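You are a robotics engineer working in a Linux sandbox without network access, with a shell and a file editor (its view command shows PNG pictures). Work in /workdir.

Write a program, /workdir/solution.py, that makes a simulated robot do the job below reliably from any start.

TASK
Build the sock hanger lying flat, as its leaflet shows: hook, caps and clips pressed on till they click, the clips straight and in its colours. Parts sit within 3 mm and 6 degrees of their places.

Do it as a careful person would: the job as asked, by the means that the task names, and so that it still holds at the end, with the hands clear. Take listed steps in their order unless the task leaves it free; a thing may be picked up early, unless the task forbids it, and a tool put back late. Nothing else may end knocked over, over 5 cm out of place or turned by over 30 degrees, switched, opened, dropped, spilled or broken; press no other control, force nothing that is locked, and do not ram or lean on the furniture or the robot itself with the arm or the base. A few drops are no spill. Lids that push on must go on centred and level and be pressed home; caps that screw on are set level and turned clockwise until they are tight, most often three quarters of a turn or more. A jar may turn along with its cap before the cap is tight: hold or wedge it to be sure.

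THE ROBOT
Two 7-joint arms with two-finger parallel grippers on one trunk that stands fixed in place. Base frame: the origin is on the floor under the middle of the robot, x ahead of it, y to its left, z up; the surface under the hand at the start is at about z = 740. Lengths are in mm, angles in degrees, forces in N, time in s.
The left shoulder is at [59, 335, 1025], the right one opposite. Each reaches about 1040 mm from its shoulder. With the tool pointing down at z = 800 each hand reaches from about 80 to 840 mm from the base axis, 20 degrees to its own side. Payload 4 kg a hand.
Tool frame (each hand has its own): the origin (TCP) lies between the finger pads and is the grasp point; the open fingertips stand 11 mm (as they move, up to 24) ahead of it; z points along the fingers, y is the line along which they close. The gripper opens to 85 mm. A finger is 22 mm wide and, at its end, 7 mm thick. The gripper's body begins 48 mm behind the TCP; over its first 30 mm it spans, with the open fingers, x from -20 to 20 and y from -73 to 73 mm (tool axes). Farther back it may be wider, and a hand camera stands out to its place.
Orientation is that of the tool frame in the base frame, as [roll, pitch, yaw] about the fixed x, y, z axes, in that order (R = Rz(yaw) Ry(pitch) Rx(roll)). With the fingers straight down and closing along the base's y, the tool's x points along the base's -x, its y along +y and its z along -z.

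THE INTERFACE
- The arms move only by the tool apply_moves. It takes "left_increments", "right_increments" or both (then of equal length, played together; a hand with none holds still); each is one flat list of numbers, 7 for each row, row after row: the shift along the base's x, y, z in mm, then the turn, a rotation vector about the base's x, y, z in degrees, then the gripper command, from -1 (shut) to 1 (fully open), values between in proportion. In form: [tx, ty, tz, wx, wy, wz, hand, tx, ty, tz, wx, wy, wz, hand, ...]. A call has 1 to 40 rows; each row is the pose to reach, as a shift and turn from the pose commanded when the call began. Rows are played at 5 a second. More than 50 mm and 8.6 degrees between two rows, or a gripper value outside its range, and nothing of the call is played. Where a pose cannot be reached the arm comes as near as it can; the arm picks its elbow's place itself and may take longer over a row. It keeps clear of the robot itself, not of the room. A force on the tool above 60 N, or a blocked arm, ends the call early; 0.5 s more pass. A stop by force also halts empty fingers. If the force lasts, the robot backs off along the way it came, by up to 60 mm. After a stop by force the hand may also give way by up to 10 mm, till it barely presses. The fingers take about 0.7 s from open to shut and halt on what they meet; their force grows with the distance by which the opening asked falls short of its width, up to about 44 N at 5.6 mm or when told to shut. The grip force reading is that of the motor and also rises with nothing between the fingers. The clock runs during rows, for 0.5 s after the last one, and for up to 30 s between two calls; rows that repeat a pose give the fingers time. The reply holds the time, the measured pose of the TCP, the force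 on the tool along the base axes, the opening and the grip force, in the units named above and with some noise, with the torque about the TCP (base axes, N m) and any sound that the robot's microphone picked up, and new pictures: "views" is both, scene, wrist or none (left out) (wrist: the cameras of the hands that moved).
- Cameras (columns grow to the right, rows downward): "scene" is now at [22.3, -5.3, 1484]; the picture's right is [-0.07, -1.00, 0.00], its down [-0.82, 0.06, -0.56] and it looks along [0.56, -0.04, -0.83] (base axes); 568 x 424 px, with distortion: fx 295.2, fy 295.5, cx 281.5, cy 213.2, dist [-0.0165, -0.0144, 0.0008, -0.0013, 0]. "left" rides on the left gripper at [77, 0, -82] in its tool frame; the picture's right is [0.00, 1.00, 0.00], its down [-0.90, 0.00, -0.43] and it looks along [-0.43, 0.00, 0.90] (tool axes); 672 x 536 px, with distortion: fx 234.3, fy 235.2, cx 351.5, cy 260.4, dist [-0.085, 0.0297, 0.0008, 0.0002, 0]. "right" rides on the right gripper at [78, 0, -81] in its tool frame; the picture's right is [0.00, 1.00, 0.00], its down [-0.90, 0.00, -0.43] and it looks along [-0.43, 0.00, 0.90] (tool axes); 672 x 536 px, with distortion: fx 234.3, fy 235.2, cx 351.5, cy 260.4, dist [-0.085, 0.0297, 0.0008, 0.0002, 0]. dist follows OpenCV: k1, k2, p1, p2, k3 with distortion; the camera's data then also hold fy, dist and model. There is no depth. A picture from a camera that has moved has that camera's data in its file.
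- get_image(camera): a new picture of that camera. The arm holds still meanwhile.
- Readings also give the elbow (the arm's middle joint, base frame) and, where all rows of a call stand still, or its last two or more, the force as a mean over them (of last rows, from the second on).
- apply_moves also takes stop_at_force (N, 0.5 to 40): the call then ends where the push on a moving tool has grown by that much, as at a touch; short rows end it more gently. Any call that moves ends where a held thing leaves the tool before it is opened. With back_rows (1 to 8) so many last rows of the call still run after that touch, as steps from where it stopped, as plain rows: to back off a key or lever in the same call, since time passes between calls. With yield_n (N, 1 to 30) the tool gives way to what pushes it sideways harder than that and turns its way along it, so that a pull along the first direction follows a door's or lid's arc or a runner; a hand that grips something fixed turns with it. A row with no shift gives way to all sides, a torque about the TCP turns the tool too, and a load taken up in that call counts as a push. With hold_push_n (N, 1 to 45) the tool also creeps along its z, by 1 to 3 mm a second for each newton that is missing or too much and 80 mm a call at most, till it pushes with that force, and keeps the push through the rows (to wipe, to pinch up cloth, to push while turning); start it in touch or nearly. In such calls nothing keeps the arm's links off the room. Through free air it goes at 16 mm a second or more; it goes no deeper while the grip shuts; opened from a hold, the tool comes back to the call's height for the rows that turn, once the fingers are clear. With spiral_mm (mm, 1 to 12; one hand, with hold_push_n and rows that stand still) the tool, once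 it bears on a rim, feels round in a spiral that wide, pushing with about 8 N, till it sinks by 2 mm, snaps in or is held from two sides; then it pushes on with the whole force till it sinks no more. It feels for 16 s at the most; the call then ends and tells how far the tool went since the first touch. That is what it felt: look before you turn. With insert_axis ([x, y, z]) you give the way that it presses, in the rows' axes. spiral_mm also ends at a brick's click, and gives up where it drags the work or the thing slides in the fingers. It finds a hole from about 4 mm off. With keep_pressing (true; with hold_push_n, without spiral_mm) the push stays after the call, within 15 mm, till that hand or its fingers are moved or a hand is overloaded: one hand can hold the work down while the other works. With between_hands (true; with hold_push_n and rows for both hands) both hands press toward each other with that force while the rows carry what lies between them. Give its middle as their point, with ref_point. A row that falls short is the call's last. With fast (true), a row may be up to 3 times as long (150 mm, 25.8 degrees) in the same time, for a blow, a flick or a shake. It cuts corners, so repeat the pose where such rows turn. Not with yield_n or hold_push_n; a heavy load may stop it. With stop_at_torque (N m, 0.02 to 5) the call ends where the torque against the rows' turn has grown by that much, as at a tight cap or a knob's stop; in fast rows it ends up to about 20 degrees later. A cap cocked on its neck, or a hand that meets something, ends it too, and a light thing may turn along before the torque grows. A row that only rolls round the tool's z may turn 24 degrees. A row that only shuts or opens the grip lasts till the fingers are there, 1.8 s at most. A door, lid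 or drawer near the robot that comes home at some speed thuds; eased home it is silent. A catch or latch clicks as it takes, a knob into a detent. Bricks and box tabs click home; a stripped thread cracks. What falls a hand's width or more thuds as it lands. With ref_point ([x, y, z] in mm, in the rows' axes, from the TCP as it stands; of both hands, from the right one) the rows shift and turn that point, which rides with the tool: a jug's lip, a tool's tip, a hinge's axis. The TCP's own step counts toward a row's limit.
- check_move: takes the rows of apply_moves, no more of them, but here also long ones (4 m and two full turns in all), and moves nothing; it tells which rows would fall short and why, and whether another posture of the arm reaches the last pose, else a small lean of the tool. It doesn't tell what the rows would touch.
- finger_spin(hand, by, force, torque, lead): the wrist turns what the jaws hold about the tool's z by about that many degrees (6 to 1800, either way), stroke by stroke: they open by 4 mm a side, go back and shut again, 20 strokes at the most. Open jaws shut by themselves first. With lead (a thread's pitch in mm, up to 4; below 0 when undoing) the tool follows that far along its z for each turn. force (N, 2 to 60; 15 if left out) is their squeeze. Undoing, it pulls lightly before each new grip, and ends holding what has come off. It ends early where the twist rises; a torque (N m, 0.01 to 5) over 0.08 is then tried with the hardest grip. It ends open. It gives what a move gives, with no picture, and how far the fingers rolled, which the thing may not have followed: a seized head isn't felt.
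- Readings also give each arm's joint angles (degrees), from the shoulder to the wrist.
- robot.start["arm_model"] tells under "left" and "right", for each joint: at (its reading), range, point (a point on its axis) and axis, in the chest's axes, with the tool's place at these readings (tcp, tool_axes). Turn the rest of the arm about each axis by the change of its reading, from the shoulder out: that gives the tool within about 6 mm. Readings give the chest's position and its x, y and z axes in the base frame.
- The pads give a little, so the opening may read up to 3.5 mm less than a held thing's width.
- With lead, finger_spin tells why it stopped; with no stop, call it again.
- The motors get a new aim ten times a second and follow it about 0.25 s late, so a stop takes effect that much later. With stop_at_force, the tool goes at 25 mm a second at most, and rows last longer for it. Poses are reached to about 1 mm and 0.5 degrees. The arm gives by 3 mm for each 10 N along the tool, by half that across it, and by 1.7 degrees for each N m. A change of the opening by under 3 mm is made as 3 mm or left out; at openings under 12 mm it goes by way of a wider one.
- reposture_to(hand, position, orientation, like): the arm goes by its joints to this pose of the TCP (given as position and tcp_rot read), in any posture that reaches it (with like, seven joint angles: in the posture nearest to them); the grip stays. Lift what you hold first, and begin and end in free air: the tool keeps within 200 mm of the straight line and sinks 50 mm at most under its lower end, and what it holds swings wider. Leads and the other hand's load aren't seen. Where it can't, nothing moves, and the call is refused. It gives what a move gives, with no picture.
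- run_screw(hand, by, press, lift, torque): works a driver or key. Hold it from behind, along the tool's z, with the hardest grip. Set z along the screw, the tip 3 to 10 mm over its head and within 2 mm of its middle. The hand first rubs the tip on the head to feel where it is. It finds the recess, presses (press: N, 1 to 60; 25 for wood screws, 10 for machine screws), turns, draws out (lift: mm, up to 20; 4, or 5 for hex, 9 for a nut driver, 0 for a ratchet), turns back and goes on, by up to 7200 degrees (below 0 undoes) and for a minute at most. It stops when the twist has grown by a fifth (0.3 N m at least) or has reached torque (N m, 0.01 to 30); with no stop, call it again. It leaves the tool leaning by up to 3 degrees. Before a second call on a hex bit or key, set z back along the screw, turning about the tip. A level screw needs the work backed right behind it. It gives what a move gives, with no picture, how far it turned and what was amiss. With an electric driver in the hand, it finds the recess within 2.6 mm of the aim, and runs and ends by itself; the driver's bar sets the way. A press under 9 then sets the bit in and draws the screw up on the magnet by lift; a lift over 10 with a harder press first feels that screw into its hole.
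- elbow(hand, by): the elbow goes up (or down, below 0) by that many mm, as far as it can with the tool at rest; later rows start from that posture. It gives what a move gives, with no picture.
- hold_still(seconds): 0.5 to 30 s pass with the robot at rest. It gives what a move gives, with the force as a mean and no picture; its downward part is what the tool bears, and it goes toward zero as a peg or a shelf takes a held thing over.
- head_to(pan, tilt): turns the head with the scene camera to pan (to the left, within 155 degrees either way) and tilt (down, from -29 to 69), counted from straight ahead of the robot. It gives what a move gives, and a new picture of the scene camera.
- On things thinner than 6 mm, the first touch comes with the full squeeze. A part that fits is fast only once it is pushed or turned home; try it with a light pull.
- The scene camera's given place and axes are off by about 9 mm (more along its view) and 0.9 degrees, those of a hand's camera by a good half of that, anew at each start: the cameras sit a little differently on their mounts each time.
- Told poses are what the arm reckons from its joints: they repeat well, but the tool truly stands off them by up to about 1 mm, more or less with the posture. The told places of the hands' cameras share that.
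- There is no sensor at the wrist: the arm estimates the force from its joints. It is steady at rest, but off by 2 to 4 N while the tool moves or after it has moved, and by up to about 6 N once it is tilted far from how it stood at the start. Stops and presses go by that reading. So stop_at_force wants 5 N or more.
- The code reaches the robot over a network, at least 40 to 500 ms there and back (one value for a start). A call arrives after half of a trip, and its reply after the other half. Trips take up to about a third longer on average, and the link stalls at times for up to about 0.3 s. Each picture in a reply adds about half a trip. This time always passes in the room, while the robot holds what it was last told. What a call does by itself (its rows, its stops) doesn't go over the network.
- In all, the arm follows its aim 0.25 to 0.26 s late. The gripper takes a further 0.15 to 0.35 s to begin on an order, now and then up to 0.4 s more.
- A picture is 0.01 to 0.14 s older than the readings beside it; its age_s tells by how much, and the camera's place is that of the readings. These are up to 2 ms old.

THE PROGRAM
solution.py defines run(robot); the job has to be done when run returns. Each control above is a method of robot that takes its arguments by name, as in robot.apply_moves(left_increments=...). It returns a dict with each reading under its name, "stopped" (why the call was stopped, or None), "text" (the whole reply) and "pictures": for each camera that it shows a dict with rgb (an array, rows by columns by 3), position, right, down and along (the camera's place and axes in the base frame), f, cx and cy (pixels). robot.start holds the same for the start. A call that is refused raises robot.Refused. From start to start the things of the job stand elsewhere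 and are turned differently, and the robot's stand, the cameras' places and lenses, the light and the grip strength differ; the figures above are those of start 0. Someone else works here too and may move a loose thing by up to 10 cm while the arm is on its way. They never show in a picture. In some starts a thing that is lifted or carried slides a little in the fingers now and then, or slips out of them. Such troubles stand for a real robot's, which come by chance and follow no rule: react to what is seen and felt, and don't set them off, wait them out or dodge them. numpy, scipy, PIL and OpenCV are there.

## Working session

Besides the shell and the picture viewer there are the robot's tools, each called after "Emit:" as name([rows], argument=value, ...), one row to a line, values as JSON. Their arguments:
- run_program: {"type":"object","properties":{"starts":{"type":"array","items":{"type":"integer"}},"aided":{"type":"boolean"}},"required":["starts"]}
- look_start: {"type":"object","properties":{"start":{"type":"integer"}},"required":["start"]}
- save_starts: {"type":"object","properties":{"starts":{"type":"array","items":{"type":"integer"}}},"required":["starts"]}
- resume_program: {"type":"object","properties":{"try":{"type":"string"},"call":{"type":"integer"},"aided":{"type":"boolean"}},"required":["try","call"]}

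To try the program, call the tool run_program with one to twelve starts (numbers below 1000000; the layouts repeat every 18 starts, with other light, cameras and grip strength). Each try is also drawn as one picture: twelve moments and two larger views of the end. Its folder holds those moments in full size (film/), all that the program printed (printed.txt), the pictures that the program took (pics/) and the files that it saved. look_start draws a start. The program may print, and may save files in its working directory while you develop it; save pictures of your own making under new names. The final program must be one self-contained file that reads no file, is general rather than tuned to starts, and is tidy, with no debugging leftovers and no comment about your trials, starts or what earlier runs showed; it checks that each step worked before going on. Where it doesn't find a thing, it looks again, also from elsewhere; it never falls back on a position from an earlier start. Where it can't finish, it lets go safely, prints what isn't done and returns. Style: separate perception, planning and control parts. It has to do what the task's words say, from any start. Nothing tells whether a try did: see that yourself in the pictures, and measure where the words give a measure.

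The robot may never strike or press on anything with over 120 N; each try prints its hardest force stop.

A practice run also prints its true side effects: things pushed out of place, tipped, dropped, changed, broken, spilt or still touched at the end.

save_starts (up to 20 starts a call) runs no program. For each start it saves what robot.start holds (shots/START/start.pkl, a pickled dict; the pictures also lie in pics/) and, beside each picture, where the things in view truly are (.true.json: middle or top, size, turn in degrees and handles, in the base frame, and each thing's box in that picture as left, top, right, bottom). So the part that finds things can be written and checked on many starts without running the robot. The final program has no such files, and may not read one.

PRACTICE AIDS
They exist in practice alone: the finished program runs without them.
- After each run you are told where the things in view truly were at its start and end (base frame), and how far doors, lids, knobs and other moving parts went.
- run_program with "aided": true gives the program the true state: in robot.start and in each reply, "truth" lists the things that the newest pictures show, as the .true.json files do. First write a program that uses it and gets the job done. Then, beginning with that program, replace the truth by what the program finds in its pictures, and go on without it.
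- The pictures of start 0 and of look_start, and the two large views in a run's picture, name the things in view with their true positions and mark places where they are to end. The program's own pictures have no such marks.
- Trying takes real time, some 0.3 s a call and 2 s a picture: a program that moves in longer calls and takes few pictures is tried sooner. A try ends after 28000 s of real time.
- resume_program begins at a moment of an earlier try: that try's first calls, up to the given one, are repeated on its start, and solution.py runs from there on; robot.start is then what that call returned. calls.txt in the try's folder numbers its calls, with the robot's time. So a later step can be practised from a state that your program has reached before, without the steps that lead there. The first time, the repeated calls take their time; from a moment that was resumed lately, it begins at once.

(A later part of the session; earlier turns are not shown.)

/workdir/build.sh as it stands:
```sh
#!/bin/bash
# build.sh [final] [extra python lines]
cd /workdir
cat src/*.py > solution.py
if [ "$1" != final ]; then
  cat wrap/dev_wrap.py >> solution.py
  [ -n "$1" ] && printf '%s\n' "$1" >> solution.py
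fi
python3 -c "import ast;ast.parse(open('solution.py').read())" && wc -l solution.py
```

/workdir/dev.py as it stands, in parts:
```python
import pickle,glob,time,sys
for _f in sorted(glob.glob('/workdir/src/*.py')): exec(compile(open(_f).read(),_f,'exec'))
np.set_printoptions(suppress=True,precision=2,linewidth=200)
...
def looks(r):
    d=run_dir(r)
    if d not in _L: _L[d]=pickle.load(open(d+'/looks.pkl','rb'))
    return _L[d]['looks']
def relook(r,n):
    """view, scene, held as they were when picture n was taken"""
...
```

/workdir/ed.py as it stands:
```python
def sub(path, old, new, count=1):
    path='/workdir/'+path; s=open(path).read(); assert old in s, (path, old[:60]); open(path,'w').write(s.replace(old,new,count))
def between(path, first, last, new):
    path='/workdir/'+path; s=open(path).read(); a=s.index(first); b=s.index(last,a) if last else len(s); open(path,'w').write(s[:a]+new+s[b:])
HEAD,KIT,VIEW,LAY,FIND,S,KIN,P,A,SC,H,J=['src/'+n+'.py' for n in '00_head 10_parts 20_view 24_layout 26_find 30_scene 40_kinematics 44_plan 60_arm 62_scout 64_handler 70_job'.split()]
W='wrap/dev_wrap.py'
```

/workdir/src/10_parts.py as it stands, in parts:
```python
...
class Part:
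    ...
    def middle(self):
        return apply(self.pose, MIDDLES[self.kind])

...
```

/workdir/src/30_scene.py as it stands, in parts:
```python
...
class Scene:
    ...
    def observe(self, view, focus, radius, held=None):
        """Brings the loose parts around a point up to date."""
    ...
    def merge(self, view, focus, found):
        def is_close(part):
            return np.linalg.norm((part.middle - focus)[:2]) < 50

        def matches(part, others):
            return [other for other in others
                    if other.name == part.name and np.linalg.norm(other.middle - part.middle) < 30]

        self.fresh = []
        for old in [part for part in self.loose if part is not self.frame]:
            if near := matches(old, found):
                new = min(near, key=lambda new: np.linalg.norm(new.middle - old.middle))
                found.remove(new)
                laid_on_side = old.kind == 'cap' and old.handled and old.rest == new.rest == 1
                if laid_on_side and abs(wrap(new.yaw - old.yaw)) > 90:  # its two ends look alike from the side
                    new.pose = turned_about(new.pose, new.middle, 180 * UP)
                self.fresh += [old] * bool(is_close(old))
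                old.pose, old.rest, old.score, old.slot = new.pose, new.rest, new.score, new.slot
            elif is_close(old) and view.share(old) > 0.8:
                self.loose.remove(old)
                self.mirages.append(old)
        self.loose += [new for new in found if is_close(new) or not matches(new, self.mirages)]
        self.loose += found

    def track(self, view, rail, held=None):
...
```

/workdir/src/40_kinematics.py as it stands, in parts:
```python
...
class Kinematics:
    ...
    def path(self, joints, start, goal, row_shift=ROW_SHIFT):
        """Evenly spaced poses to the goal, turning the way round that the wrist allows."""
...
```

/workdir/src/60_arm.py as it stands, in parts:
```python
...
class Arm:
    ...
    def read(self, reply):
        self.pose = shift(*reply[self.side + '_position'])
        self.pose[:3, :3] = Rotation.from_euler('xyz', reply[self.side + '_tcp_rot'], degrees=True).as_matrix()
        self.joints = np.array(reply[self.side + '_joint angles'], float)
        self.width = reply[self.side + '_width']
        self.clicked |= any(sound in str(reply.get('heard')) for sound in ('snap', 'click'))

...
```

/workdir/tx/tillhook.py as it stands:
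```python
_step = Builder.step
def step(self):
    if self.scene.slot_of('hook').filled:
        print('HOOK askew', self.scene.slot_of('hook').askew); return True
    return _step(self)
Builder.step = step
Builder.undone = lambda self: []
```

```bash
cd /workdir && python3 - <<'EOF'
import sys; sys.path.insert(0,'/workdir')
from ed import *
sub(S,"""not matches(new, self.mirages)]
        self.loose += found
""","""not matches(new, self.mirages)]
""")
EOF
sed -n 150,180p src/30_scene.py; awk 'length>120' src/*.py
cat > t_ph.py <<'EOF'
exec(open('/workdir/dev.py').read())
r='072_start97'
ns=[l['n'] for l in looks(r)]; print(ns)
for n in (67,69,71,73,75,77):
    if n not in ns: continue
    v,sc,held=relook(r,n)
    hooks=[p for p in sc.loose if p.kind=='hook']
    sc.loose=[p for p in sc.loose if not (p.kind=='hook' and p.rest>1 and p.score<0.5)]
    f=[p for p in sc.loose if p.kind=='hook'][0].middle
    sc.observe(v,f,110,held)
    print(n,[(p.name,p.rest,round(p.score,2),p.middle.round()) for p in sc.loose if p.colour=='teal'])
EOF
python3 t_ph.py; grep -n "hook r[23]" runs/072_start97/log.txt | head -12 | cut -c1-200
```

```text
        return [part for part in found if part not in near] + [Part(slot.kind, slot.colour, place @ error, slot=slot)]

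    def merge(self, view, focus, found):
        def is_close(part):
            return np.linalg.norm((part.middle - focus)[:2]) < 50

        def matches(part, others):
            return [other for other in others
                    if other.name == part.name and np.linalg.norm(other.middle - part.middle) < 30]

        self.fresh = []
        for old in [part for part in self.loose if part is not self.frame]:
            if near := matches(old, found):
                new = min(near, key=lambda new: np.linalg.norm(new.middle - old.middle))
                found.remove(new)
                laid_on_side = old.kind == 'cap' and old.handled and old.rest == new.rest == 1
                if laid_on_side and abs(wrap(new.yaw - old.yaw)) > 90:  # its two ends look alike from the side
                    new.pose = turned_about(new.pose, new.middle, 180 * UP)
                self.fresh += [old] * bool(is_close(old))
                old.pose, old.rest, old.score, old.slot = new.pose, new.rest, new.score, new.slot
            elif is_close(old) and view.share(old) > 0.8:
                self.loose.remove(old)
                self.mirages.append(old)
        self.loose += [new for new in found if is_close(new) or not matches(new, self.mirages)]

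    def track(self, view, rail, held=None):
        """Follows the frame or the bar as it shifts a little. Returns how well it was seen."""
        load = view.silhouette([held] if held else [], 3)
        hidden = load | view.silhouette([part for part in self.others(rail) if part is not rail], 3)
        targets = [(view, FACES[rail.kind], FACE_COLOURS[rail.kind], hidden)]
        linked = [slot.seat[1, 3] for slot in self.slots if slot.kind == 'link' and slot.filled]
[4, 7, 11, 13, 15, 17, 19, 21, 23, 27, 29, 31, 33, 35, 37, 39, 41, 43, 45, 49, 51, 58, 67, 71, 73, 75, 77, 79, 81, 83, 85, 87, 89, 91, 93, 95, 97, 99, 101, 103, 105, 107, 109, 111, 113, 115, 117, 119, 121, 123, 125, 127, 129, 131, 133, 135, 137, 139, 141, 143, 145, 147, 149, 151, 153, 155, 157, 159, 161, 163, 165, 167, 169, 171, 173, 175, 177, 179]
67 [('teal bar', 0, 0.0, array([526.,   3., 754.])), ('teal hook', 0, np.float32(0.86), array([482., 220., 756.]))]
71 [('teal bar', 0, 0.0, array([526.,   3., 754.])), ('teal hook', 0, np.float32(0.79), array([481., 221., 756.]))]
73 [('teal bar', 0, 0.0, array([526.,   3., 754.])), ('teal hook', 0, np.float32(0.86), array([482., 220., 756.]))]
75 [('teal bar', 0, 0.0, array([526.,   3., 754.])), ('teal hook', 0, np.float32(0.79), array([482., 221., 756.]))]
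77 [('teal bar', 0, 0.0, array([526.,   3., 754.])), ('teal hook', 0, np.float32(0.87), array([482., 220., 756.]))]
54:     new teal hook r3 [815.9 -89.9 748.5 h128.2 t90.0] s0.82
92:< next_plan Plan(left G(teal hook r3 [816.4 -89.0 748.5 h129.2 t90.0] s0.80 tool[764.6 -75.9 812.7 y-21.8 p28.0 r-0.0] w14.0 o40.0) -> [468.6 177.3 754.2 h69.5 t45.0]) (0.2s)
95:> look_at teal hook r3 [816.4 -89.0 748.5 h129.2 t90.0] s0.80 -21.77
99:     fresh teal hook r3 [816.3 -89.3 748.5 h129.4 t90.0] s0.93 moved [-0.1  -0.36  0.  ]
101:< next_plan Plan(left G(teal hook r3 [816.3 -89.3 748.5 h129.4 t90.0] s0.93 tool[764.5 -76.4 812.7 y-21.6 p28.0 r-0.0] w14.0 o40.0) -> [468.6 177.3 754.2 h69.5 t45.0]) (0.2s)
102:> pick G(teal hook r3 [816.3 -89.3 748.5 h129.4 t90.0] s0.93 tool[764.5 -76.4 812.7 y-21.6 p28.0 r-0.0] w14.0 o40.0)
105:  THERE True teal hook r3 [816.3 -89.3 748.5 h129.4 t90.0] s0.93 view51
114:  held teal hook r3 [468.2 177.2 795.8 h68.7 t45.1] s0.94 moved [-0.36  1.26  0.5 ] [ 0.33 -0.27 -1.11]
130:     new teal hook r3 [532.1 97.6 756.5 h74.6 t90.0] s0.49
132:< next_plan Plan(left G(teal hook r3 [532.1 97.6 756.5 h74.6 t90.0] s0.49 tool[520.6 147.4 810.4 y95.1 p0.0 r-0.0] w14.0 o40.0) -> [619.0 379.6 754.2 h-20.5 t45.0]) (0.2s)
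133:> look_at teal hook r3 [532.1 97.6 756.5 h74.6 t90.0] s0.49 95.12
139:     gone teal hook r3 [532.1 97.6 756.5 h74.6 t90.0] s0.49
```

```bash
cd /workdir && ls runs | tail -22; grep -c "hook r[23]" runs/06[3-9]*/log.txt runs/07*/log.txt; ./build.sh "MOST_TROUBLES = 5; MOST_STEPS = 60
$(cat tx/tillhook.py)"
```

```text
061_start91
061_start92
061_start93
062_start94
062_start95
062_start96
062_start97
062_start98
062_start99
063_start97
064_start97
065_start97
066_start97
067_start97
068_start104
068_start93
068_start95
068_start97
069_start97
070_start97
071_start97
072_start97
runs/068_start104/log.txt:0
runs/068_start93/log.txt:0
runs/068_start95/log.txt:0
runs/068_start97/log.txt:0
runs/071_start97/log.txt:0
runs/072_start97/log.txt:120
2945 solution.py
```

Emit:
resume_program(try="062_start97", call=84)

```text
start 97: the program ran to its end; ended at 382 s after 95 calls; force stops 0; side effects: none; picture: runs/073_start97/film.png
truly, at the start (base frame, mm): white hanger frame middle [665.0, 35.0, 760.0], turned -90.0 degrees; teal hanger bar middle [524.0, 2.0, 760.0], turned 91.0 degrees; grey hanger link middle [737.0, 262.0, 755.0], turned 166.0 degrees; grey hanger link middle [735.0, -201.0, 755.0], turned 69.0 degrees; teal hanger hook middle [758.0, -83.0, 756.0], turned 168.0 degrees; black press cap middle [807.0, 393.0, 746.0], turned 89.0 degrees; black press cap middle [743.0, 61.0, 755.0], turned -126.0 degrees; black press cap middle [699.0, -327.0, 755.0], turned 136.0 degrees; black press cap middle [832.0, -281.0, 746.0], turned 37.0 degrees; red hanger clip middle [469.0, 129.0, 756.0], turned 6.0 degrees; yellow hanger clip middle [471.0, -191.0, 756.0], turned -6.0 degrees; blue hanger clip middle [461.0, 461.0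, 756.0], turned -130.0 degrees; blue hanger clip middle [580.0, -270.0, 756.0], turned -90.0 degrees; yellow hanger clip middle [481.0, -411.0, 755.0], turned 7.0 degrees; red hanger clip middle [597.0, 235.0, 756.0], turned -85.0 degrees; blue hanger clip middle [646.0, -181.0, 756.0], turned 172.0 degrees
truly, at the end (base frame, mm): white hanger frame middle [667.0, 35.0, 760.0], turned -90.0 degrees; teal hanger bar middle [524.0, 2.0, 760.0], turned 91.0 degrees; grey hanger link middle [737.0, 262.0, 755.0], turned 166.0 degrees; grey hanger link middle [735.0, -201.0, 755.0], turned 69.0 degrees; teal hanger hook middle [725.0, 34.0, 756.0], turned -91.0 degrees; black press cap middle [807.0, 393.0, 746.0], turned 89.0 degrees; black press cap middle [706.0, 120.0, 755.0], turned -126.0 degrees; black press cap middle [699.0, -327.0, 755.0], turned 136.0 degrees; black press cap middle [832.0, -281.0, 746.0], turned 37.0 degrees; red hanger clip middle [643.0, 288.0, 756.0], turned -90.0 degrees; yellow hanger clip middle [471.0, -191.0, 756.0], turned -6.0 degrees; blue hanger clip middle [461.0, 461.0, 756.0], turned -130.0 degrees; blue hanger clip middle [580.0, -270.0, 756.0], turned -90.0 degrees; yellow hanger clip middle [481.0, -411.0, 755.0], turned 7.0 degrees; red hanger clip middle [597.0, 235.0, 756.0], turned -85.0 degrees; blue hanger clip middle [646.0, -181.0, 756.0], turned 173.0 degrees
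HOOK askew -0.6614055415824318
The sock hanger is built.
```

```bash
cd /workdir && ./build.sh final && cp solution.py final_v3.py && awk 'length>120' solution.py | wc -l && python3 -m pyflakes solution.py
```

```text
2833 solution.py
0
python3.13: No module named pyflakes
```

Emit:
run_program(starts=[100,101,102,103,105,106])

```text
start 100: the program ran to its end; ended at 1057 s after 603 calls; force stops 0; side effects: none; picture: runs/074_start100/film.png
truly, at the start (base frame, mm): white hanger frame middle [665.0, 35.0, 760.0], turned -90.0 degrees; teal hanger bar middle [479.0, 35.0, 760.0], turned -90.0 degrees; grey hanger link middle [773.0, 480.0, 754.0], turned -71.0 degrees; grey hanger link middle [758.0, -413.0, 753.0], turned 75.0 degrees; teal hanger hook middle [834.0, -217.0, 747.0], turned -142.0 degrees; black press cap middle [745.0, 304.0, 755.0], turned -25.0 degrees; black press cap middle [825.0, 202.0, 746.0], turned -53.0 degrees; black press cap middle [800.0, -19.0, 746.0], turned 57.0 degrees; black press cap middle [717.0, -206.0, 755.0], turned 111.0 degrees; red hanger clip middle [602.0, 216.0, 756.0], turned 8.0 degrees; yellow hanger clip middle [456.0, -301.0, 756.0], turned -46.0 degrees; blue hanger clip middle [545.0, 297.0, 756.0], turned 18.0 degrees; blue hanger clip middle [563.0, -81.0, 756.0], turned -41.0 degrees; yellow hanger clip middle [505.0, -409.0, 756.0], turned -152.0 degrees; red hanger clip middle [600.0, 416.0, 756.0], turned 1.0 degrees; blue hanger clip middle [482.0, -218.0, 756.0], turned -98.0 degrees
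truly, at the end (base frame, mm): white hanger frame middle [676.0, 37.0, 760.0], turned -91.0 degrees; teal hanger bar middle [558.0, 37.0, 761.0], turned -91.0 degrees; grey hanger link middle [604.0, 187.0, 766.0], turned -90.0 degrees; grey hanger link middle [599.0, -112.0, 766.0], turned 89.0 degrees; teal hanger hook middle [733.0, 36.0, 756.0], turned -91.0 degrees; black press cap middle [556.0, 187.0, 770.0], turned -24.0 degrees; black press cap middle [551.0, -113.0, 770.0], turned -50.0 degrees; black press cap middle [652.0, 187.0, 770.0], turned 86.0 degrees; black press cap middle [648.0, -113.0, 770.0], turned 109.0 degrees; red hanger clip middle [615.0, -77.0, 756.0], turned -91.0 degrees; yellow hanger clip middle [617.0, 106.0, 756.0], turned -90.0 degrees; blue hanger clip middle [616.0, 60.0, 756.0], turned -91.0 degrees; blue hanger clip middle [616.0, 15.0, 756.0], turned -91.0 degrees; yellow hanger clip middle [519.0, 15.0, 756.0], turned -91.0 degrees; red hanger clip middle [618.0, 152.0, 756.0], turned -90.0 degrees; blue hanger clip middle [518.0, -77.0, 756.0], turned -91.0 degrees
The sock hanger is built.

start 101: the program ran to its end; ended at 1059 s after 604 calls; force stops 0; side effects: none; picture: runs/074_start101/film.png
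truly, at the start (base frame, mm): white hanger frame middle [615.0, -65.0, 760.0], turned -90.0 degrees; teal hanger bar middle [429.0, -65.0, 760.0], turned -90.0 degrees; grey hanger link middle [635.0, 223.0, 755.0], turned -27.0 degrees; grey hanger link middle [685.0, -491.0, 755.0], turned -12.0 degrees; teal hanger hook middle [705.0, -319.0, 756.0], turned -120.0 degrees; black press cap middle [683.0, 106.0, 755.0], turned 109.0 degrees; black press cap middle [713.0, 223.0, 755.0], turned -40.0 degrees; black press cap middle [751.0, -68.0, 746.0], turned 177.0 degrees; black press cap middle [754.0, -442.0, 746.0], turned -154.0 degrees; red hanger clip middle [431.0, 300.0, 756.0], turned 110.0 degrees; yellow hanger clip middle [585.0, -297.0, 756.0], turned 163.0 degrees; blue hanger clip middle [515.0, 127.0, 756.0], turned 73.0 degrees; blue hanger clip middle [566.0, -370.0, 756.0], turned -77.0 degrees; yellow hanger clip middle [579.0, -490.0, 756.0], turned 164.0 degrees; red hanger clip middle [388.0, 385.0, 753.0], turned -122.0 degrees; blue hanger clip middle [441.0, -270.0, 756.0], turned -102.0 degrees
truly, at the end (base frame, mm): white hanger frame middle [626.0, -67.0, 760.0], turned -90.0 degrees; teal hanger bar middle [509.0, -66.0, 761.0], turned -90.0 degrees; grey hanger link middle [554.0, 84.0, 766.0], turned -90.0 degrees; grey hanger link middle [551.0, -217.0, 766.0], turned -90.0 degrees; teal hanger hook middle [684.0, -67.0, 756.0], turned -89.0 degrees; black press cap middle [602.0, 83.0, 770.0], turned 108.0 degrees; black press cap middle [506.0, 84.0, 770.0], turned -41.0 degrees; black press cap middle [599.0, -217.0, 770.0], turned 176.0 degrees; black press cap middle [504.0, -216.0, 770.0], turned -156.0 degrees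; red hanger clip middle [566.0, -182.0, 756.0], turned -91.0 degrees; yellow hanger clip middle [567.0, 3.0, 756.0], turned -91.0 degrees; blue hanger clip middle [567.0, -44.0, 756.0], turned -90.0 degrees; blue hanger clip middle [470.0, -181.0, 756.0], turned -91.0 degrees; yellow hanger clip middle [471.0, -89.0, 756.0], turned -91.0 degrees; red hanger clip middle [471.0, 3.0, 756.0], turned -90.0 degrees; blue hanger clip middle [566.0, -90.0, 756.0], turned -91.0 degrees
Trouble: the yellow clip has moved
Trouble: the yellow clip has slipped out of the fingers
Trouble: the fingers missed the blue clip
The sock hanger is built.

start 102: the program ran to its end; ended at 1221 s after 616 calls; force stops 0; side effects: none; picture: runs/074_start102/film.png
truly, at the start (base frame, mm): white hanger frame middle [665.0, -15.0, 760.0], turned -90.0 degrees; teal hanger bar middle [479.0, -15.0, 760.0], turned -90.0 degrees; grey hanger link middle [769.0, 138.0, 755.0], turned 118.0 degrees; grey hanger link middle [702.0, -443.0, 755.0], turned -155.0 degrees; teal hanger hook middle [772.0, -129.0, 756.0], turned 95.0 degrees; black press cap middle [901.0, 228.0, 746.0], turned 83.0 degrees; black press cap middle [662.0, 182.0, 755.0], turned 168.0 degrees; black press cap middle [706.0, -335.0, 755.0], turned -87.0 degrees; black press cap middle [809.0, -333.0, 746.0], turned -88.0 degrees; red hanger clip middle [423.0, 158.0, 749.0], turned -89.0 degrees; yellow hanger clip middle [449.0, -236.0, 756.0], turned 128.0 degrees; blue hanger clip middle [605.0, 77.0, 756.0], turned -5.0 degrees; blue hanger clip middle [573.0, -74.0, 756.0], turned -167.0 degrees; yellow hanger clip middle [515.0, -332.0, 756.0], turned -67.0 degrees; red hanger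 clip middle [573.0, 349.0, 756.0], turned 79.0 degrees; blue hanger clip middle [508.0, -432.0, 756.0], turned -60.0 degrees
truly, at the end (base frame, mm): white hanger frame middle [681.0, -11.0, 760.0], turned -89.0 degrees; teal hanger bar middle [564.0, -12.0, 761.0], turned -89.0 degrees; grey hanger link middle [605.0, 138.0, 766.0], turned 90.0 degrees; grey hanger link middle [609.0, -162.0, 766.0], turned -90.0 degrees; teal hanger hook middle [739.0, -10.0, 756.0], turned -89.0 degrees; black press cap middle [657.0, -161.0, 770.0], turned 83.0 degrees; black press cap middle [653.0, 139.0, 770.0], turned 169.0 degrees; black press cap middle [562.0, -162.0, 770.0], turned -87.0 degrees; black press cap middle [557.0, 138.0, 770.0], turned -88.0 degrees; red hanger clip middle [527.0, -81.0, 756.0], turned -89.0 degrees; yellow hanger clip middle [620.0, 57.0, 756.0], turned -89.0 degrees; blue hanger clip middle [524.0, 103.0, 756.0], turned -89.0 degrees; blue hanger clip middle [622.0, -35.0, 756.0], turned -89.0 degrees; yellow hanger clip middle [526.0, -35.0, 756.0], turned -89.0 degrees; red hanger clip middle [620.0, 103.0, 756.0], turned -89.0 degrees; blue hanger clip middle [621.0, 11.0, 756.0], turned -89.0 degrees
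Trouble: the fingers met something at the yellow clip
The sock hanger is built.

start 103: the program ran to its end; ended at 852 s after 538 calls; force stops 0; side effects: none; picture: runs/074_start103/film.png
truly, at the start (base frame, mm): white hanger frame middle [613.0, -75.0, 760.0], turned -80.0 degrees; teal hanger bar middle [473.0, -71.0, 760.0], turned -72.0 degrees; grey hanger link middle [750.0, 2.0, 755.0], turned -154.0 degrees; grey hanger link middle [719.0, -542.0, 755.0], turned -25.0 degrees; teal hanger hook middle [703.0, -345.0, 756.0], turned -125.0 degrees; black press cap middle [700.0, 303.0, 755.0], turned 64.0 degrees; black press cap middle [808.0, 291.0, 746.0], turned -160.0 degrees; black press cap middle [716.0, -162.0, 755.0], turned -173.0 degrees; black press cap middle [714.0, -217.0, 755.0], turned 8.0 degrees; red hanger clip middle [479.0, 201.0, 756.0], turned -120.0 degrees; yellow hanger clip middle [458.0, -392.0, 756.0], turned -121.0 degrees; blue hanger clip middle [648.0, 142.0, 756.0], turned 72.0 degrees; blue hanger clip middle [580.0, -420.0, 756.0], turned -90.0 degrees; yellow hanger clip middle [548.0, -541.0, 756.0], turned -69.0 degrees; red hanger clip middle [581.0, 204.0, 756.0], turned 100.0 degrees; blue hanger clip middle [541.0, -313.0, 756.0], turned -41.0 degrees
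truly, at the end (base frame, mm): white hanger frame middle [678.0, -115.0, 760.0], turned -90.0 degrees; teal hanger bar middle [561.0, -114.0, 761.0], turned -90.0 degrees; grey hanger link middle [606.0, 35.0, 766.0], turned -91.0 degrees; grey hanger link middle [604.0, -265.0, 766.0], turned -91.0 degrees; teal hanger hook middle [736.0, -115.0, 756.0], turned -89.0 degrees; black press cap middle [653.0, 35.0, 770.0], turned 64.0 degrees; black press cap middle [558.0, 36.0, 770.0], turned -161.0 degrees; black press cap middle [556.0, -264.0, 770.0], turned -171.0 degrees; black press cap middle [652.0, -265.0, 770.0], turned 8.0 degrees; red hanger clip middle [618.0, -230.0, 756.0], turned -91.0 degrees; yellow hanger clip middle [618.0, -184.0, 756.0], turned -91.0 degrees; blue hanger clip middle [619.0, -92.0, 756.0], turned -90.0 degrees; blue hanger clip middle [522.0, -229.0, 756.0], turned -91.0 degrees; yellow hanger clip middle [523.0, -91.0, 756.0], turned -90.0 degrees; red hanger clip middle [619.0, 0.0, 756.0], turned -90.0 degrees; blue hanger clip middle [619.0, -138.0, 756.0], turned -90.0 degrees
The sock hanger is built.

start 105: the program ran to its end; ended at 1032 s after 652 calls; force stops 0; side effects: none; picture: runs/074_start105/film.png
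truly, at the start (base frame, mm): white hanger frame middle [548.0, -13.0, 760.0], turned -86.0 degrees; teal hanger bar middle [420.0, -38.0, 760.0], turned -90.0 degrees; grey hanger link middle [749.0, 365.0, 752.0], turned 64.0 degrees; grey hanger link middle [669.0, -450.0, 755.0], turned -151.0 degrees; teal hanger hook middle [663.0, -277.0, 756.0], turned -134.0 degrees; black press cap middle [666.0, -9.0, 755.0], turned 121.0 degrees; black press cap middle [716.0, 171.0, 755.0], turned 76.0 degrees; black press cap middle [715.0, -74.0, 755.0], turned -86.0 degrees; black press cap middle [753.0, -103.0, 746.0], turned 145.0 degrees; red hanger clip middle [529.0, 401.0, 756.0], turned 11.0 degrees; yellow hanger clip middle [405.0, -336.0, 756.0], turned 84.0 degrees; blue hanger clip middle [423.0, 166.0, 756.0], turned -107.0 degrees; blue hanger clip middle [520.0, -343.0, 756.0], turned -90.0 degrees; yellow hanger clip middle [413.0, -455.0, 756.0], turned 72.0 degrees; red hanger clip middle [569.0, 196.0, 756.0], turned 112.0 degrees; blue hanger clip middle [467.0, -260.0, 756.0], turned -60.0 degrees
truly, at the end (base frame, mm): white hanger frame middle [617.0, -37.0, 760.0], turned -90.0 degrees; teal hanger bar middle [499.0, -38.0, 761.0], turned -90.0 degrees; grey hanger link middle [542.0, 112.0, 766.0], turned -89.0 degrees; grey hanger link middle [543.0, -188.0, 766.0], turned -90.0 degrees; teal hanger hook middle [674.0, -37.0, 756.0], turned -90.0 degrees; black press cap middle [495.0, -188.0, 770.0], turned -105.0 degrees; black press cap middle [590.0, 113.0, 770.0], turned 76.0 degrees; black press cap middle [494.0, 112.0, 770.0], turned -55.0 degrees; black press cap middle [592.0, -187.0, 770.0], turned 174.0 degrees;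 red hanger clip middle [461.0, 30.0, 756.0], turned -90.0 degrees; yellow hanger clip middle [557.0, -106.0, 756.0], turned -90.0 degrees; blue hanger clip middle [461.0, 76.0, 756.0], turned -89.0 degrees; blue hanger clip middle [557.0, -14.0, 756.0], turned -90.0 degrees; yellow hanger clip middle [557.0, 32.0, 756.0], turned -90.0 degrees; red hanger clip middle [556.0, 77.0, 756.0], turned -89.0 degrees; blue hanger clip middle [557.0, -60.0, 756.0], turned -90.0 degrees
Trouble: the black cap has slipped out of the fingers
The sock hanger is built.

start 106: the program ran to its end; ended at 1094 s after 608 calls; force stops 0; side effects: none; picture: runs/074_start106/film.png
truly, at the start (base frame, mm): white hanger frame middle [711.0, -111.0, 760.0], turned -90.0 degrees; teal hanger bar middle [525.0, -112.0, 760.0], turned -90.0 degrees; grey hanger link middle [819.0, 221.0, 755.0], turned -30.0 degrees; grey hanger link middle [820.0, -526.0, 755.0], turned -89.0 degrees; teal hanger hook middle [787.0, -348.0, 756.0], turned 105.0 degrees; black press cap middle [843.0, 75.0, 746.0], turned 121.0 degrees; black press cap middle [784.0, 325.0, 755.0], turned -142.0 degrees; black press cap middle [861.0, -203.0, 746.0], turned -158.0 degrees; black press cap middle [777.0, -268.0, 755.0], turned 90.0 degrees; red hanger clip middle [515.0, 240.0, 756.0], turned 119.0 degrees; yellow hanger clip middle [464.0, -193.0, 749.0], turned -82.0 degrees; blue hanger clip middle [627.0, 245.0, 756.0], turned -5.0 degrees; blue hanger clip middle [588.0, -549.0, 757.0], turned -6.0 degrees; yellow hanger clip middle [520.0, -508.0, 756.0], turned 117.0 degrees; red hanger clip middle [614.0, -15.0, 756.0], turned -176.0 degrees; blue hanger clip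 middle [578.0, -191.0, 756.0], turned 21.0 degrees
truly, at the end (base frame, mm): white hanger frame middle [725.0, -108.0, 760.0], turned -90.0 degrees; teal hanger bar middle [608.0, -108.0, 761.0], turned -90.0 degrees; grey hanger link middle [651.0, 42.0, 766.0], turned -90.0 degrees; grey hanger link middle [653.0, -258.0, 766.0], turned -90.0 degrees; teal hanger hook middle [783.0, -107.0, 756.0], turned -89.0 degrees; black press cap middle [699.0, 42.0, 770.0], turned 122.0 degrees; black press cap middle [603.0, 42.0, 770.0], turned -141.0 degrees; black press cap middle [605.0, -258.0, 770.0], turned -160.0 degrees; black press cap middle [700.0, -258.0, 770.0], turned 91.0 degrees; red hanger clip middle [570.0, -39.0, 756.0], turned -89.0 degrees; yellow hanger clip middle [570.0, -131.0, 756.0], turned -90.0 degrees; blue hanger clip middle [665.0, -85.0, 756.0], turned -90.0 degrees; blue hanger clip middle [571.0, -223.0, 756.0], turned -90.0 degrees; yellow hanger clip middle [665.0, -39.0, 756.0], turned -90.0 degrees; red hanger clip middle [665.0, 7.0, 756.0], turned -90.0 degrees; blue hanger clip middle [666.0, -131.0, 756.0], turned -90.0 degrees
The sock hanger is built.
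```

```bash
cd /workdir; ls runs/074_start100 runs/074_start100/film; ls runs/074_start100/pics | tail -5; ls *.py | tr '\n' ' '
```

```text
runs/074_start100:
calls.txt
film
film.png
pics
printed.txt
solution.py

runs/074_start100/film:
00_0s.png
01_41s.png
02_74s.png
03_136s.png
04_192s.png
05_270s.png
06_335s.png
07_463s.png
08_637s.png
09_784s.png
10_918s.png
11_1057s.png
651_left.png
653_left.json
653_left.png
655_left.json
655_left.png
ba.py base.py cam.py dev.py dev_data.py ed.py final_v1.py final_v2.py final_v3.py kin_test.py ortho.py rs.py show_true.py solution.py t_bar.py t_cal.py t_cap.py t_cap2.py t_col.py t_comp.py t_crop.py t_crop2.py t_dark.py t_find.py t_heldlink.py t_lay2.py t_layout.py t_leaf.py t_link.py t_lk.py t_lk_data.py t_ov.py t_ov2.py t_ph.py t_plan.py t_route.py t_route2.py t_shape.py t_sim.py t_stem.py t_tmp.py t_tmp2.py t_track.py 
```

Emit:
run_program(starts=[107,108,109,110,111,112])

```text
start 107: the program ran to its end; ended at 1171 s after 628 calls; force stops 0; side effects: none; picture: runs/075_start107/film.png
truly, at the start (base frame, mm): white hanger frame middle [665.0, 35.0, 760.0], turned -90.0 degrees; teal hanger bar middle [497.0, 11.0, 760.0], turned -105.0 degrees; grey hanger link middle [806.0, 415.0, 753.0], turned -106.0 degrees; grey hanger link middle [898.0, -227.0, 746.0], turned -121.0 degrees; teal hanger hook middle [725.0, -382.0, 756.0], turned 91.0 degrees; black press cap middle [769.0, 259.0, 755.0], turned -116.0 degrees; black press cap middle [804.0, 337.0, 746.0], turned -173.0 degrees; black press cap middle [707.0, -196.0, 755.0], turned -119.0 degrees; black press cap middle [799.0, -57.0, 746.0], turned -121.0 degrees; red hanger clip middle [497.0, 290.0, 756.0], turned 169.0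 degrees; yellow hanger clip middle [475.0, -248.0, 756.0], turned -101.0 degrees; blue hanger clip middle [593.0, 173.0, 756.0], turned -163.0 degrees; blue hanger clip middle [580.0, -404.0, 756.0], turned 155.0 degrees; yellow hanger clip middle [419.0, -348.0, 749.0], turned -101.0 degrees; red hanger clip middle [597.0, 333.0, 756.0], turned 164.0 degrees; blue hanger clip middle [597.0, -20.0, 756.0], turned 17.0 degrees
truly, at the end (base frame, mm): white hanger frame middle [674.0, 34.0, 760.0], turned -90.0 degrees; teal hanger bar middle [558.0, 34.0, 761.0], turned -90.0 degrees; grey hanger link middle [601.0, 184.0, 766.0], turned 90.0 degrees; grey hanger link middle [602.0, -116.0, 766.0], turned -90.0 degrees; teal hanger hook middle [732.0, 34.0, 756.0], turned -89.0 degrees; black press cap middle [648.0, 184.0, 770.0], turned -116.0 degrees; black press cap middle [553.0, 184.0, 770.0], turned -170.0 degrees; black press cap middle [649.0, -116.0, 770.0], turned -119.0 degrees; black press cap middle [554.0, -116.0, 770.0], turned -121.0 degrees; red hanger clip middle [615.0, -81.0, 756.0], turned -89.0 degrees; yellow hanger clip middle [519.0, 11.0, 756.0], turned -90.0 degrees; blue hanger clip middle [520.0, -81.0, 756.0], turned -90.0 degrees; blue hanger clip middle [519.0, 149.0, 756.0], turned -90.0 degrees; yellow hanger clip middle [519.0, 57.0, 756.0], turned -90.0 degrees; red hanger clip middle [615.0, 149.0, 756.0], turned -89.0 degrees; blue hanger clip middle [615.0, 11.0, 756.0], turned -90.0 degrees
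Trouble: the teal hook has moved
The sock hanger is built.

start 108: the program ran to its end; ended at 1335 s after 769 calls; force stops 0; side effects: none; picture: runs/075_start108/film.png
truly, at the start (base frame, mm): white hanger frame middle [515.0, -15.0, 760.0], turned -90.0 degrees; teal hanger bar middle [329.0, -15.0, 760.0], turned -90.0 degrees; grey hanger link middle [610.0, 408.0, 755.0], turned -35.0 degrees; grey hanger link middle [555.0, -405.0, 755.0], turned -90.0 degrees; teal hanger hook middle [631.0, -113.0, 756.0], turned -53.0 degrees; black press cap middle [505.0, 447.0, 746.0], turned 147.0 degrees; black press cap middle [661.0, 118.0, 746.0], turned -161.0 degrees; black press cap middle [606.0, -205.0, 755.0], turned 31.0 degrees; black press cap middle [738.0, -378.0, 746.0], turned 84.0 degrees; red hanger clip middle [416.0, 39.0, 756.0], turned 10.0 degrees; yellow hanger clip middle [262.0, -233.0, 749.0], turned -78.0 degrees; blue hanger clip middle [425.0, 160.0, 756.0], turned -135.0 degrees; blue hanger clip middle [387.0, -307.0, 756.0], turned 175.0 degrees; yellow hanger clip middle [490.0, -242.0, 756.0], turned -25.0 degrees; red hanger clip middle [430.0, 360.0, 756.0], turned -90.0 degrees; blue hanger clip middle [301.0, -347.0, 756.0], turned 85.0 degrees
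truly, at the end (base frame, mm): white hanger frame middle [526.0, -19.0, 760.0], turned -90.0 degrees; teal hanger bar middle [408.0, -19.0, 761.0], turned -90.0 degrees; grey hanger link middle [452.0, 131.0, 766.0], turned -90.0 degrees; grey hanger link middle [452.0, -169.0, 766.0], turned -90.0 degrees; teal hanger hook middle [583.0, -19.0, 756.0], turned -89.0 degrees; black press cap middle [500.0, 131.0, 770.0], turned 44.0 degrees; black press cap middle [403.0, 131.0, 770.0], turned -128.0 degrees; black press cap middle [500.0, -169.0, 770.0], turned 61.0 degrees; black press cap middle [405.0, -169.0, 770.0], turned 83.0 degrees; red hanger clip middle [466.0, 96.0, 756.0], turned -90.0 degrees; yellow hanger clip middle [370.0, 4.0, 756.0], turned -90.0 degrees; blue hanger clip middle [466.0, 4.0, 756.0], turned -89.0 degrees; blue hanger clip middle [370.0, -134.0, 756.0], turned -90.0 degrees; yellow hanger clip middle [466.0, -88.0, 756.0], turned -90.0 degrees; red hanger clip middle [370.0, 50.0, 756.0], turned -90.0 degrees; blue hanger clip middle [370.0, 96.0, 756.0], turned -90.0 degrees
Trouble: the black cap has moved
Trouble: the red clip has slipped out of the fingers
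The sock hanger is built.

start 109: the program ran to its end; ended at 1173 s after 603 calls; force stops 0; side effects: none; picture: runs/075_start109/film.png
truly, at the start (base frame, mm): white hanger frame middle [700.0, 85.0, 760.0], turned -89.0 degrees; teal hanger bar middle [514.0, 83.0, 760.0], turned -89.0 degrees; grey hanger link middle [765.0, 479.0, 755.0], turned 98.0 degrees; grey hanger link middle [785.0, -315.0, 755.0], turned -178.0 degrees; teal hanger hook middle [778.0, -137.0, 756.0], turned -43.0 degrees; black press cap middle [873.0, 442.0, 746.0], turned 81.0 degrees; black press cap middle [774.0, 279.0, 755.0], turned -176.0 degrees; black press cap middle [739.0, -336.0, 755.0], turned 174.0 degrees; black press cap middle [840.0, -226.0, 746.0], turned -2.0 degrees; red hanger clip middle [611.0, 128.0, 756.0], turned -17.0 degrees; yellow hanger clip middle [629.0, -333.0, 756.0], turned -46.0 degrees; blue hanger clip middle [563.0, 283.0, 756.0], turned -159.0 degrees; blue hanger clip middle [523.0, -143.0, 756.0], turned 80.0 degrees; yellow hanger clip middle [671.0, -232.0, 756.0], turned 139.0 degrees; red hanger clip middle [509.0, 410.0, 756.0], turned -40.0 degrees; blue hanger clip middle [643.0, -141.0, 756.0], turned 69.0 degrees
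truly, at the end (base frame, mm): white hanger frame middle [709.0, 85.0, 760.0], turned -89.0 degrees; teal hanger bar middle [592.0, 84.0, 761.0], turned -89.0 degrees; grey hanger link middle [632.0, 234.0, 766.0], turned 91.0 degrees; grey hanger link middle [638.0, -66.0, 766.0], turned -89.0 degrees; teal hanger hook middle [766.0, 86.0, 756.0], turned -89.0 degrees; black press cap middle [584.0, 233.0, 770.0], turned 83.0 degrees; black press cap middle [680.0, 234.0, 770.0], turned -174.0 degrees; black press cap middle [590.0, -67.0, 770.0], turned 173.0 degrees; black press cap middle [686.0, -66.0, 770.0], turned -1.0 degrees; red hanger clip middle [555.0, 14.0, 756.0], turned -89.0 degrees; yellow hanger clip middle [553.0, 105.0, 756.0], turned -88.0 degrees; blue hanger clip middle [649.0, 106.0, 756.0], turned -89.0 degrees; blue hanger clip middle [556.0, -32.0, 756.0], turned -89.0 degrees; yellow hanger clip middle [651.0, 15.0, 756.0], turned -89.0 degrees; red hanger clip middle [552.0, 152.0, 756.0], turned -89.0 degrees; blue hanger clip middle [650.0, 61.0, 756.0], turned -89.0 degrees
The sock hanger is built.

start 110: the program ran to its end; ended at 991 s after 609 calls; force stops 0; side effects: none; picture: runs/075_start110/film.png
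truly, at the start (base frame, mm): white hanger frame middle [615.0, 35.0, 760.0], turned -90.0 degrees; teal hanger bar middle [429.0, 35.0, 760.0], turned -90.0 degrees; grey hanger link middle [711.0, 188.0, 755.0], turned -14.0 degrees; grey hanger link middle [815.0, -351.0, 746.0], turned -5.0 degrees; teal hanger hook middle [629.0, -239.0, 756.0], turned 13.0 degrees; black press cap middle [641.0, 290.0, 755.0], turned 59.0 degrees; black press cap middle [607.0, 302.0, 755.0], turned -156.0 degrees; black press cap middle [672.0, -116.0, 755.0], turned -80.0 degrees; black press cap middle [758.0, -257.0, 746.0], turned -96.0 degrees; red hanger clip middle [439.0, 369.0, 756.0], turned 169.0 degrees; yellow hanger clip middle [396.0, -184.0, 756.0], turned 110.0 degrees; blue hanger clip middle [436.0, 258.0, 756.0], turned -98.0 degrees; blue hanger clip middle [504.0, -11.0, 756.0], turned 67.0 degrees; yellow hanger clip middle [564.0, -408.0, 755.0], turned 1.0 degrees; red hanger clip middle [567.0, 484.0, 754.0], turned -129.0 degrees; blue hanger clip middle [520.0, -298.0, 756.0], turned 176.0 degrees
truly, at the end (base frame, mm): white hanger frame middle [622.0, 34.0, 760.0], turned -90.0 degrees; teal hanger bar middle [505.0, 33.0, 761.0], turned -90.0 degrees; grey hanger link middle [548.0, 184.0, 766.0], turned -89.0 degrees; grey hanger link middle [549.0, -116.0, 766.0], turned -90.0 degrees; teal hanger hook middle [680.0, 35.0, 756.0], turned -90.0 degrees; black press cap middle [596.0, 184.0, 770.0], turned 59.0 degrees; black press cap middle [501.0, 183.0, 770.0], turned -156.0 degrees; black press cap middle [598.0, -116.0, 770.0], turned -80.0 degrees; black press cap middle [501.0, -117.0, 770.0], turned -99.0 degrees; red hanger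 clip middle [467.0, 102.0, 756.0], turned -90.0 degrees; yellow hanger clip middle [563.0, 103.0, 756.0], turned -90.0 degrees; blue hanger clip middle [563.0, 57.0, 756.0], turned -90.0 degrees; blue hanger clip middle [563.0, 11.0, 756.0], turned -90.0 degrees; yellow hanger clip middle [467.0, 10.0, 756.0], turned -90.0 degrees; red hanger clip middle [467.0, -36.0, 756.0], turned -90.0 degrees; blue hanger clip middle [467.0, -82.0, 756.0], turned -90.0 degrees
Trouble: the blue clip has slipped out of the fingers
The sock hanger is built.

start 111: the program ran to its end; ended at 1071 s after 622 calls; force stops 0; side effects: none; picture: runs/075_start111/film.png
truly, at the start (base frame, mm): white hanger frame middle [666.0, 85.0, 760.0], turned -90.0 degrees; teal hanger bar middle [488.0, 124.0, 760.0], turned -89.0 degrees; grey hanger link middle [763.0, 501.0, 755.0], turned 147.0 degrees; grey hanger link middle [850.0, -178.0, 746.0], turned -66.0 degrees; teal hanger hook middle [725.0, -259.0, 756.0], turned -23.0 degrees; black press cap middle [807.0, 179.0, 746.0], turned -172.0 degrees; black press cap middle [730.0, 288.0, 755.0], turned 8.0 degrees; black press cap middle [663.0, -229.0, 755.0], turned -169.0 degrees; black press cap middle [808.0, -357.0, 746.0], turned -81.0 degrees; red hanger clip middle [457.0, 415.0, 756.0], turned -1.0 degrees; yellow hanger clip middle [546.0, 152.0, 756.0], turned 158.0 degrees; blue hanger clip middle [636.0, 312.0, 756.0], turned 123.0 degrees; blue hanger clip middle [498.0, -137.0, 756.0], turned -77.0 degrees; yellow hanger clip middle [441.0, -331.0, 756.0], turned -133.0 degrees; red hanger clip middle [580.0, 460.0, 756.0], turned -90.0 degrees; blue hanger clip middle [493.0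, -77.0, 756.0], turned 106.0 degrees
truly, at the end (base frame, mm): white hanger frame middle [676.0, 89.0, 760.0], turned -90.0 degrees; teal hanger bar middle [559.0, 89.0, 761.0], turned -90.0 degrees; grey hanger link middle [604.0, 239.0, 766.0], turned 90.0 degrees; grey hanger link middle [602.0, -61.0, 766.0], turned -90.0 degrees; teal hanger hook middle [734.0, 87.0, 756.0], turned -91.0 degrees; black press cap middle [556.0, 239.0, 770.0], turned -169.0 degrees; black press cap middle [651.0, 239.0, 770.0], turned 11.0 degrees; black press cap middle [650.0, -61.0, 770.0], turned -169.0 degrees; black press cap middle [554.0, -61.0, 770.0], turned -72.0 degrees; red hanger clip middle [616.0, -26.0, 756.0], turned -90.0 degrees; yellow hanger clip middle [616.0, 20.0, 756.0], turned -90.0 degrees; blue hanger clip middle [522.0, 204.0, 756.0], turned -90.0 degrees; blue hanger clip middle [617.0, 112.0, 756.0], turned -90.0 degrees; yellow hanger clip middle [521.0, 66.0, 756.0], turned -90.0 degrees; red hanger clip middle [521.0, 158.0, 756.0], turned -90.0 degrees; blue hanger clip middle [616.0, 66.0, 756.0], turned -90.0 degrees
Trouble: the yellow clip has slipped out of the fingers
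Trouble: the yellow clip has slipped out of the fingers
The sock hanger is built.

start 112: the program ran to its end; ended at 1229 s after 620 calls; force stops 0; side effects: none; picture: runs/075_start112/film.png
truly, at the start (base frame, mm): white hanger frame middle [617.0, -57.0, 760.0], turned -89.0 degrees; teal hanger bar middle [411.0, -45.0, 760.0], turned -104.0 degrees; grey hanger link middle [772.0, 266.0, 751.0], turned 69.0 degrees; grey hanger link middle [774.0, -408.0, 751.0], turned 144.0 degrees; teal hanger hook middle [648.0, -283.0, 756.0], turned -125.0 degrees; black press cap middle [672.0, 319.0, 755.0], turned -108.0 degrees; black press cap middle [691.0, 192.0, 755.0], turned 61.0 degrees; black press cap middle [759.0, -277.0, 746.0], turned 106.0 degrees; black press cap middle [696.0, -352.0, 755.0], turned 34.0 degrees; red hanger clip middle [527.0, 382.0, 756.0], turned -48.0 degrees; yellow hanger clip middle [521.0, -217.0, 756.0], turned 23.0 degrees; blue hanger clip middle [500.0, 279.0, 756.0], turned -92.0 degrees; blue hanger clip middle [545.0, -318.0, 756.0], turned 101.0 degrees; yellow hanger clip middle [417.0, -256.0, 756.0], turned -81.0 degrees; red hanger clip middle [522.0, 315.0, 756.0], turned -89.0 degrees; blue hanger clip middle [565.0, -460.0, 756.0], turned -30.0 degrees
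truly, at the end (base frame, mm): white hanger frame middle [625.0, -56.0, 760.0], turned -89.0 degrees; teal hanger bar middle [508.0, -59.0, 761.0], turned -89.0 degrees; grey hanger link middle [549.0, 93.0, 766.0], turned 92.0 degrees; grey hanger link middle [554.0, -207.0, 766.0], turned -89.0 degrees; teal hanger hook middle [683.0, -55.0, 756.0], turned -88.0 degrees; black press cap middle [501.0, 91.0, 770.0], turned -106.0 degrees; black press cap middle [597.0, 93.0, 770.0], turned 62.0 degrees; black press cap middle [505.0, -209.0, 770.0], turned 136.0 degrees; black press cap middle [602.0, -206.0, 770.0], turned 36.0 degrees; red hanger clip middle [470.0, -129.0, 756.0], turned -89.0 degrees; yellow hanger clip middle [564.0, 12.0, 756.0], turned -89.0 degrees; blue hanger clip middle [471.0, -175.0, 756.0], turned -89.0 degrees; blue hanger clip middle [566.0, -80.0, 756.0], turned -89.0 degrees; yellow hanger clip middle [567.0, -126.0, 756.0], turned -89.0 degrees; red hanger clip middle [468.0, 9.0, 756.0], turned -89.0 degrees; blue hanger clip middle [565.0, -34.0, 756.0], turned -89.0 degrees
Trouble: the fingers met something at the blue clip
The sock hanger is built.
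```

View /workdir/runs/075_start108/film.png

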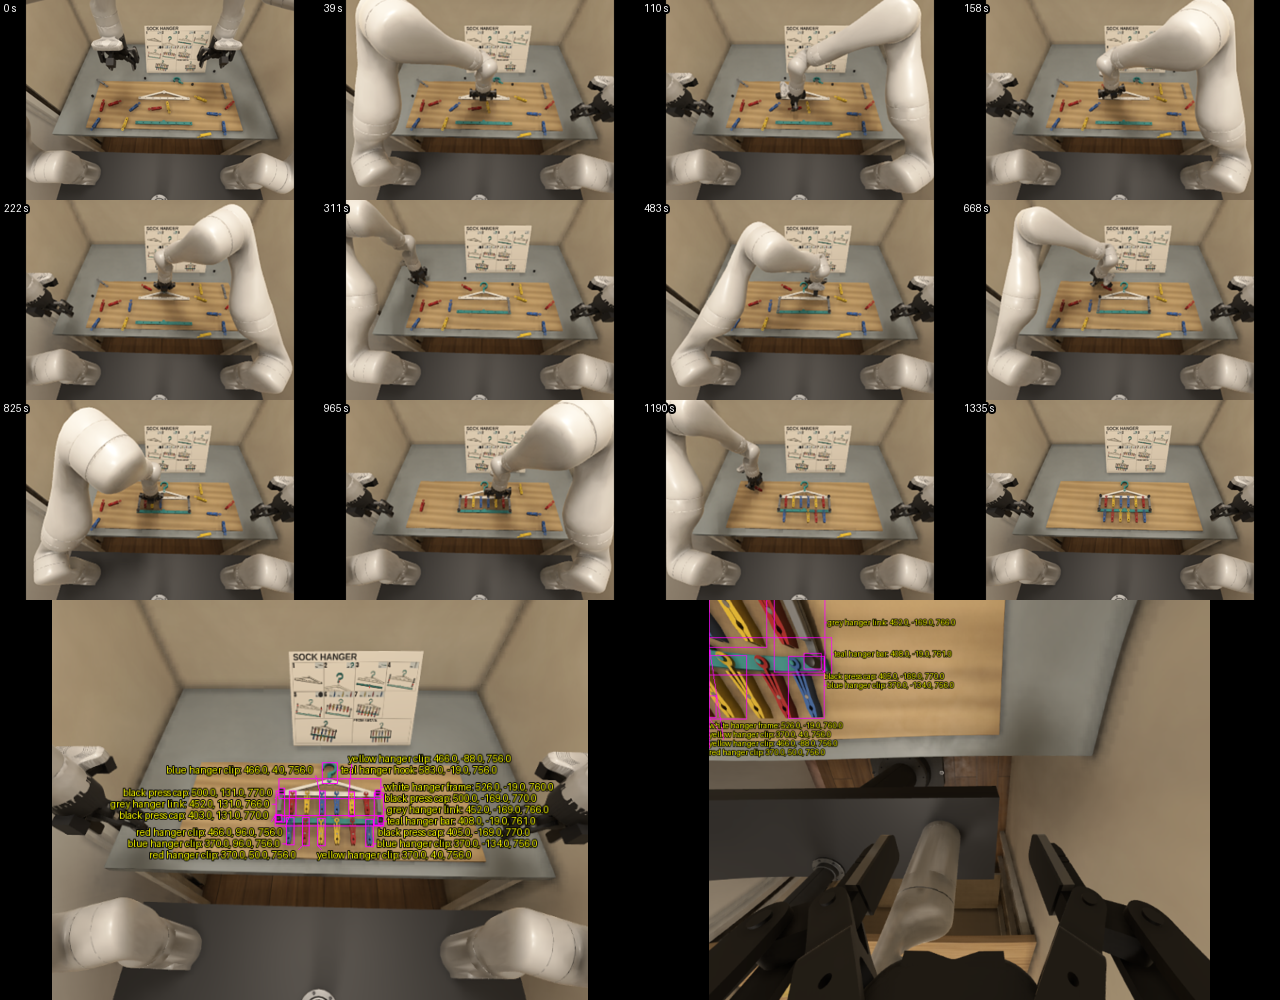

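```bash
cd /workdir; python3 -c "
from PIL import Image
import glob
print(Image.open('runs/075_start108/film.png').size, Image.open(sorted(glob.glob('runs/075_start108/film/*'))[-1]).size)"; ls runs/075_start108/pics | sort -n | tail -12; tail -15 runs/075_start108/calls.txt | cut -c1-150
```

```text
(1280, 1000) (640, 400)
814_left.json
814_left.png
817_left.json
817_left.png
819_left.json
819_left.png
821_left.json
821_left.png
823_left.json
823_left.png
825_left.json
825_left.png
755 1318.7 s apply_moves
756 1318.9 s get_image
757 1320.6 s apply_moves
758 1320.8 s get_image
759 1322.6 s apply_moves
760 1322.8 s get_image
761 1324.9 s apply_moves
762 1325.1 s get_image
763 1326.6 s apply_moves
764 1326.8 s get_image
765 1328.7 s apply_moves
766 1328.9 s get_image
767 1330.2 s apply_moves
768 1332.5 s apply_moves
769 1335.1 s reposture_to
```

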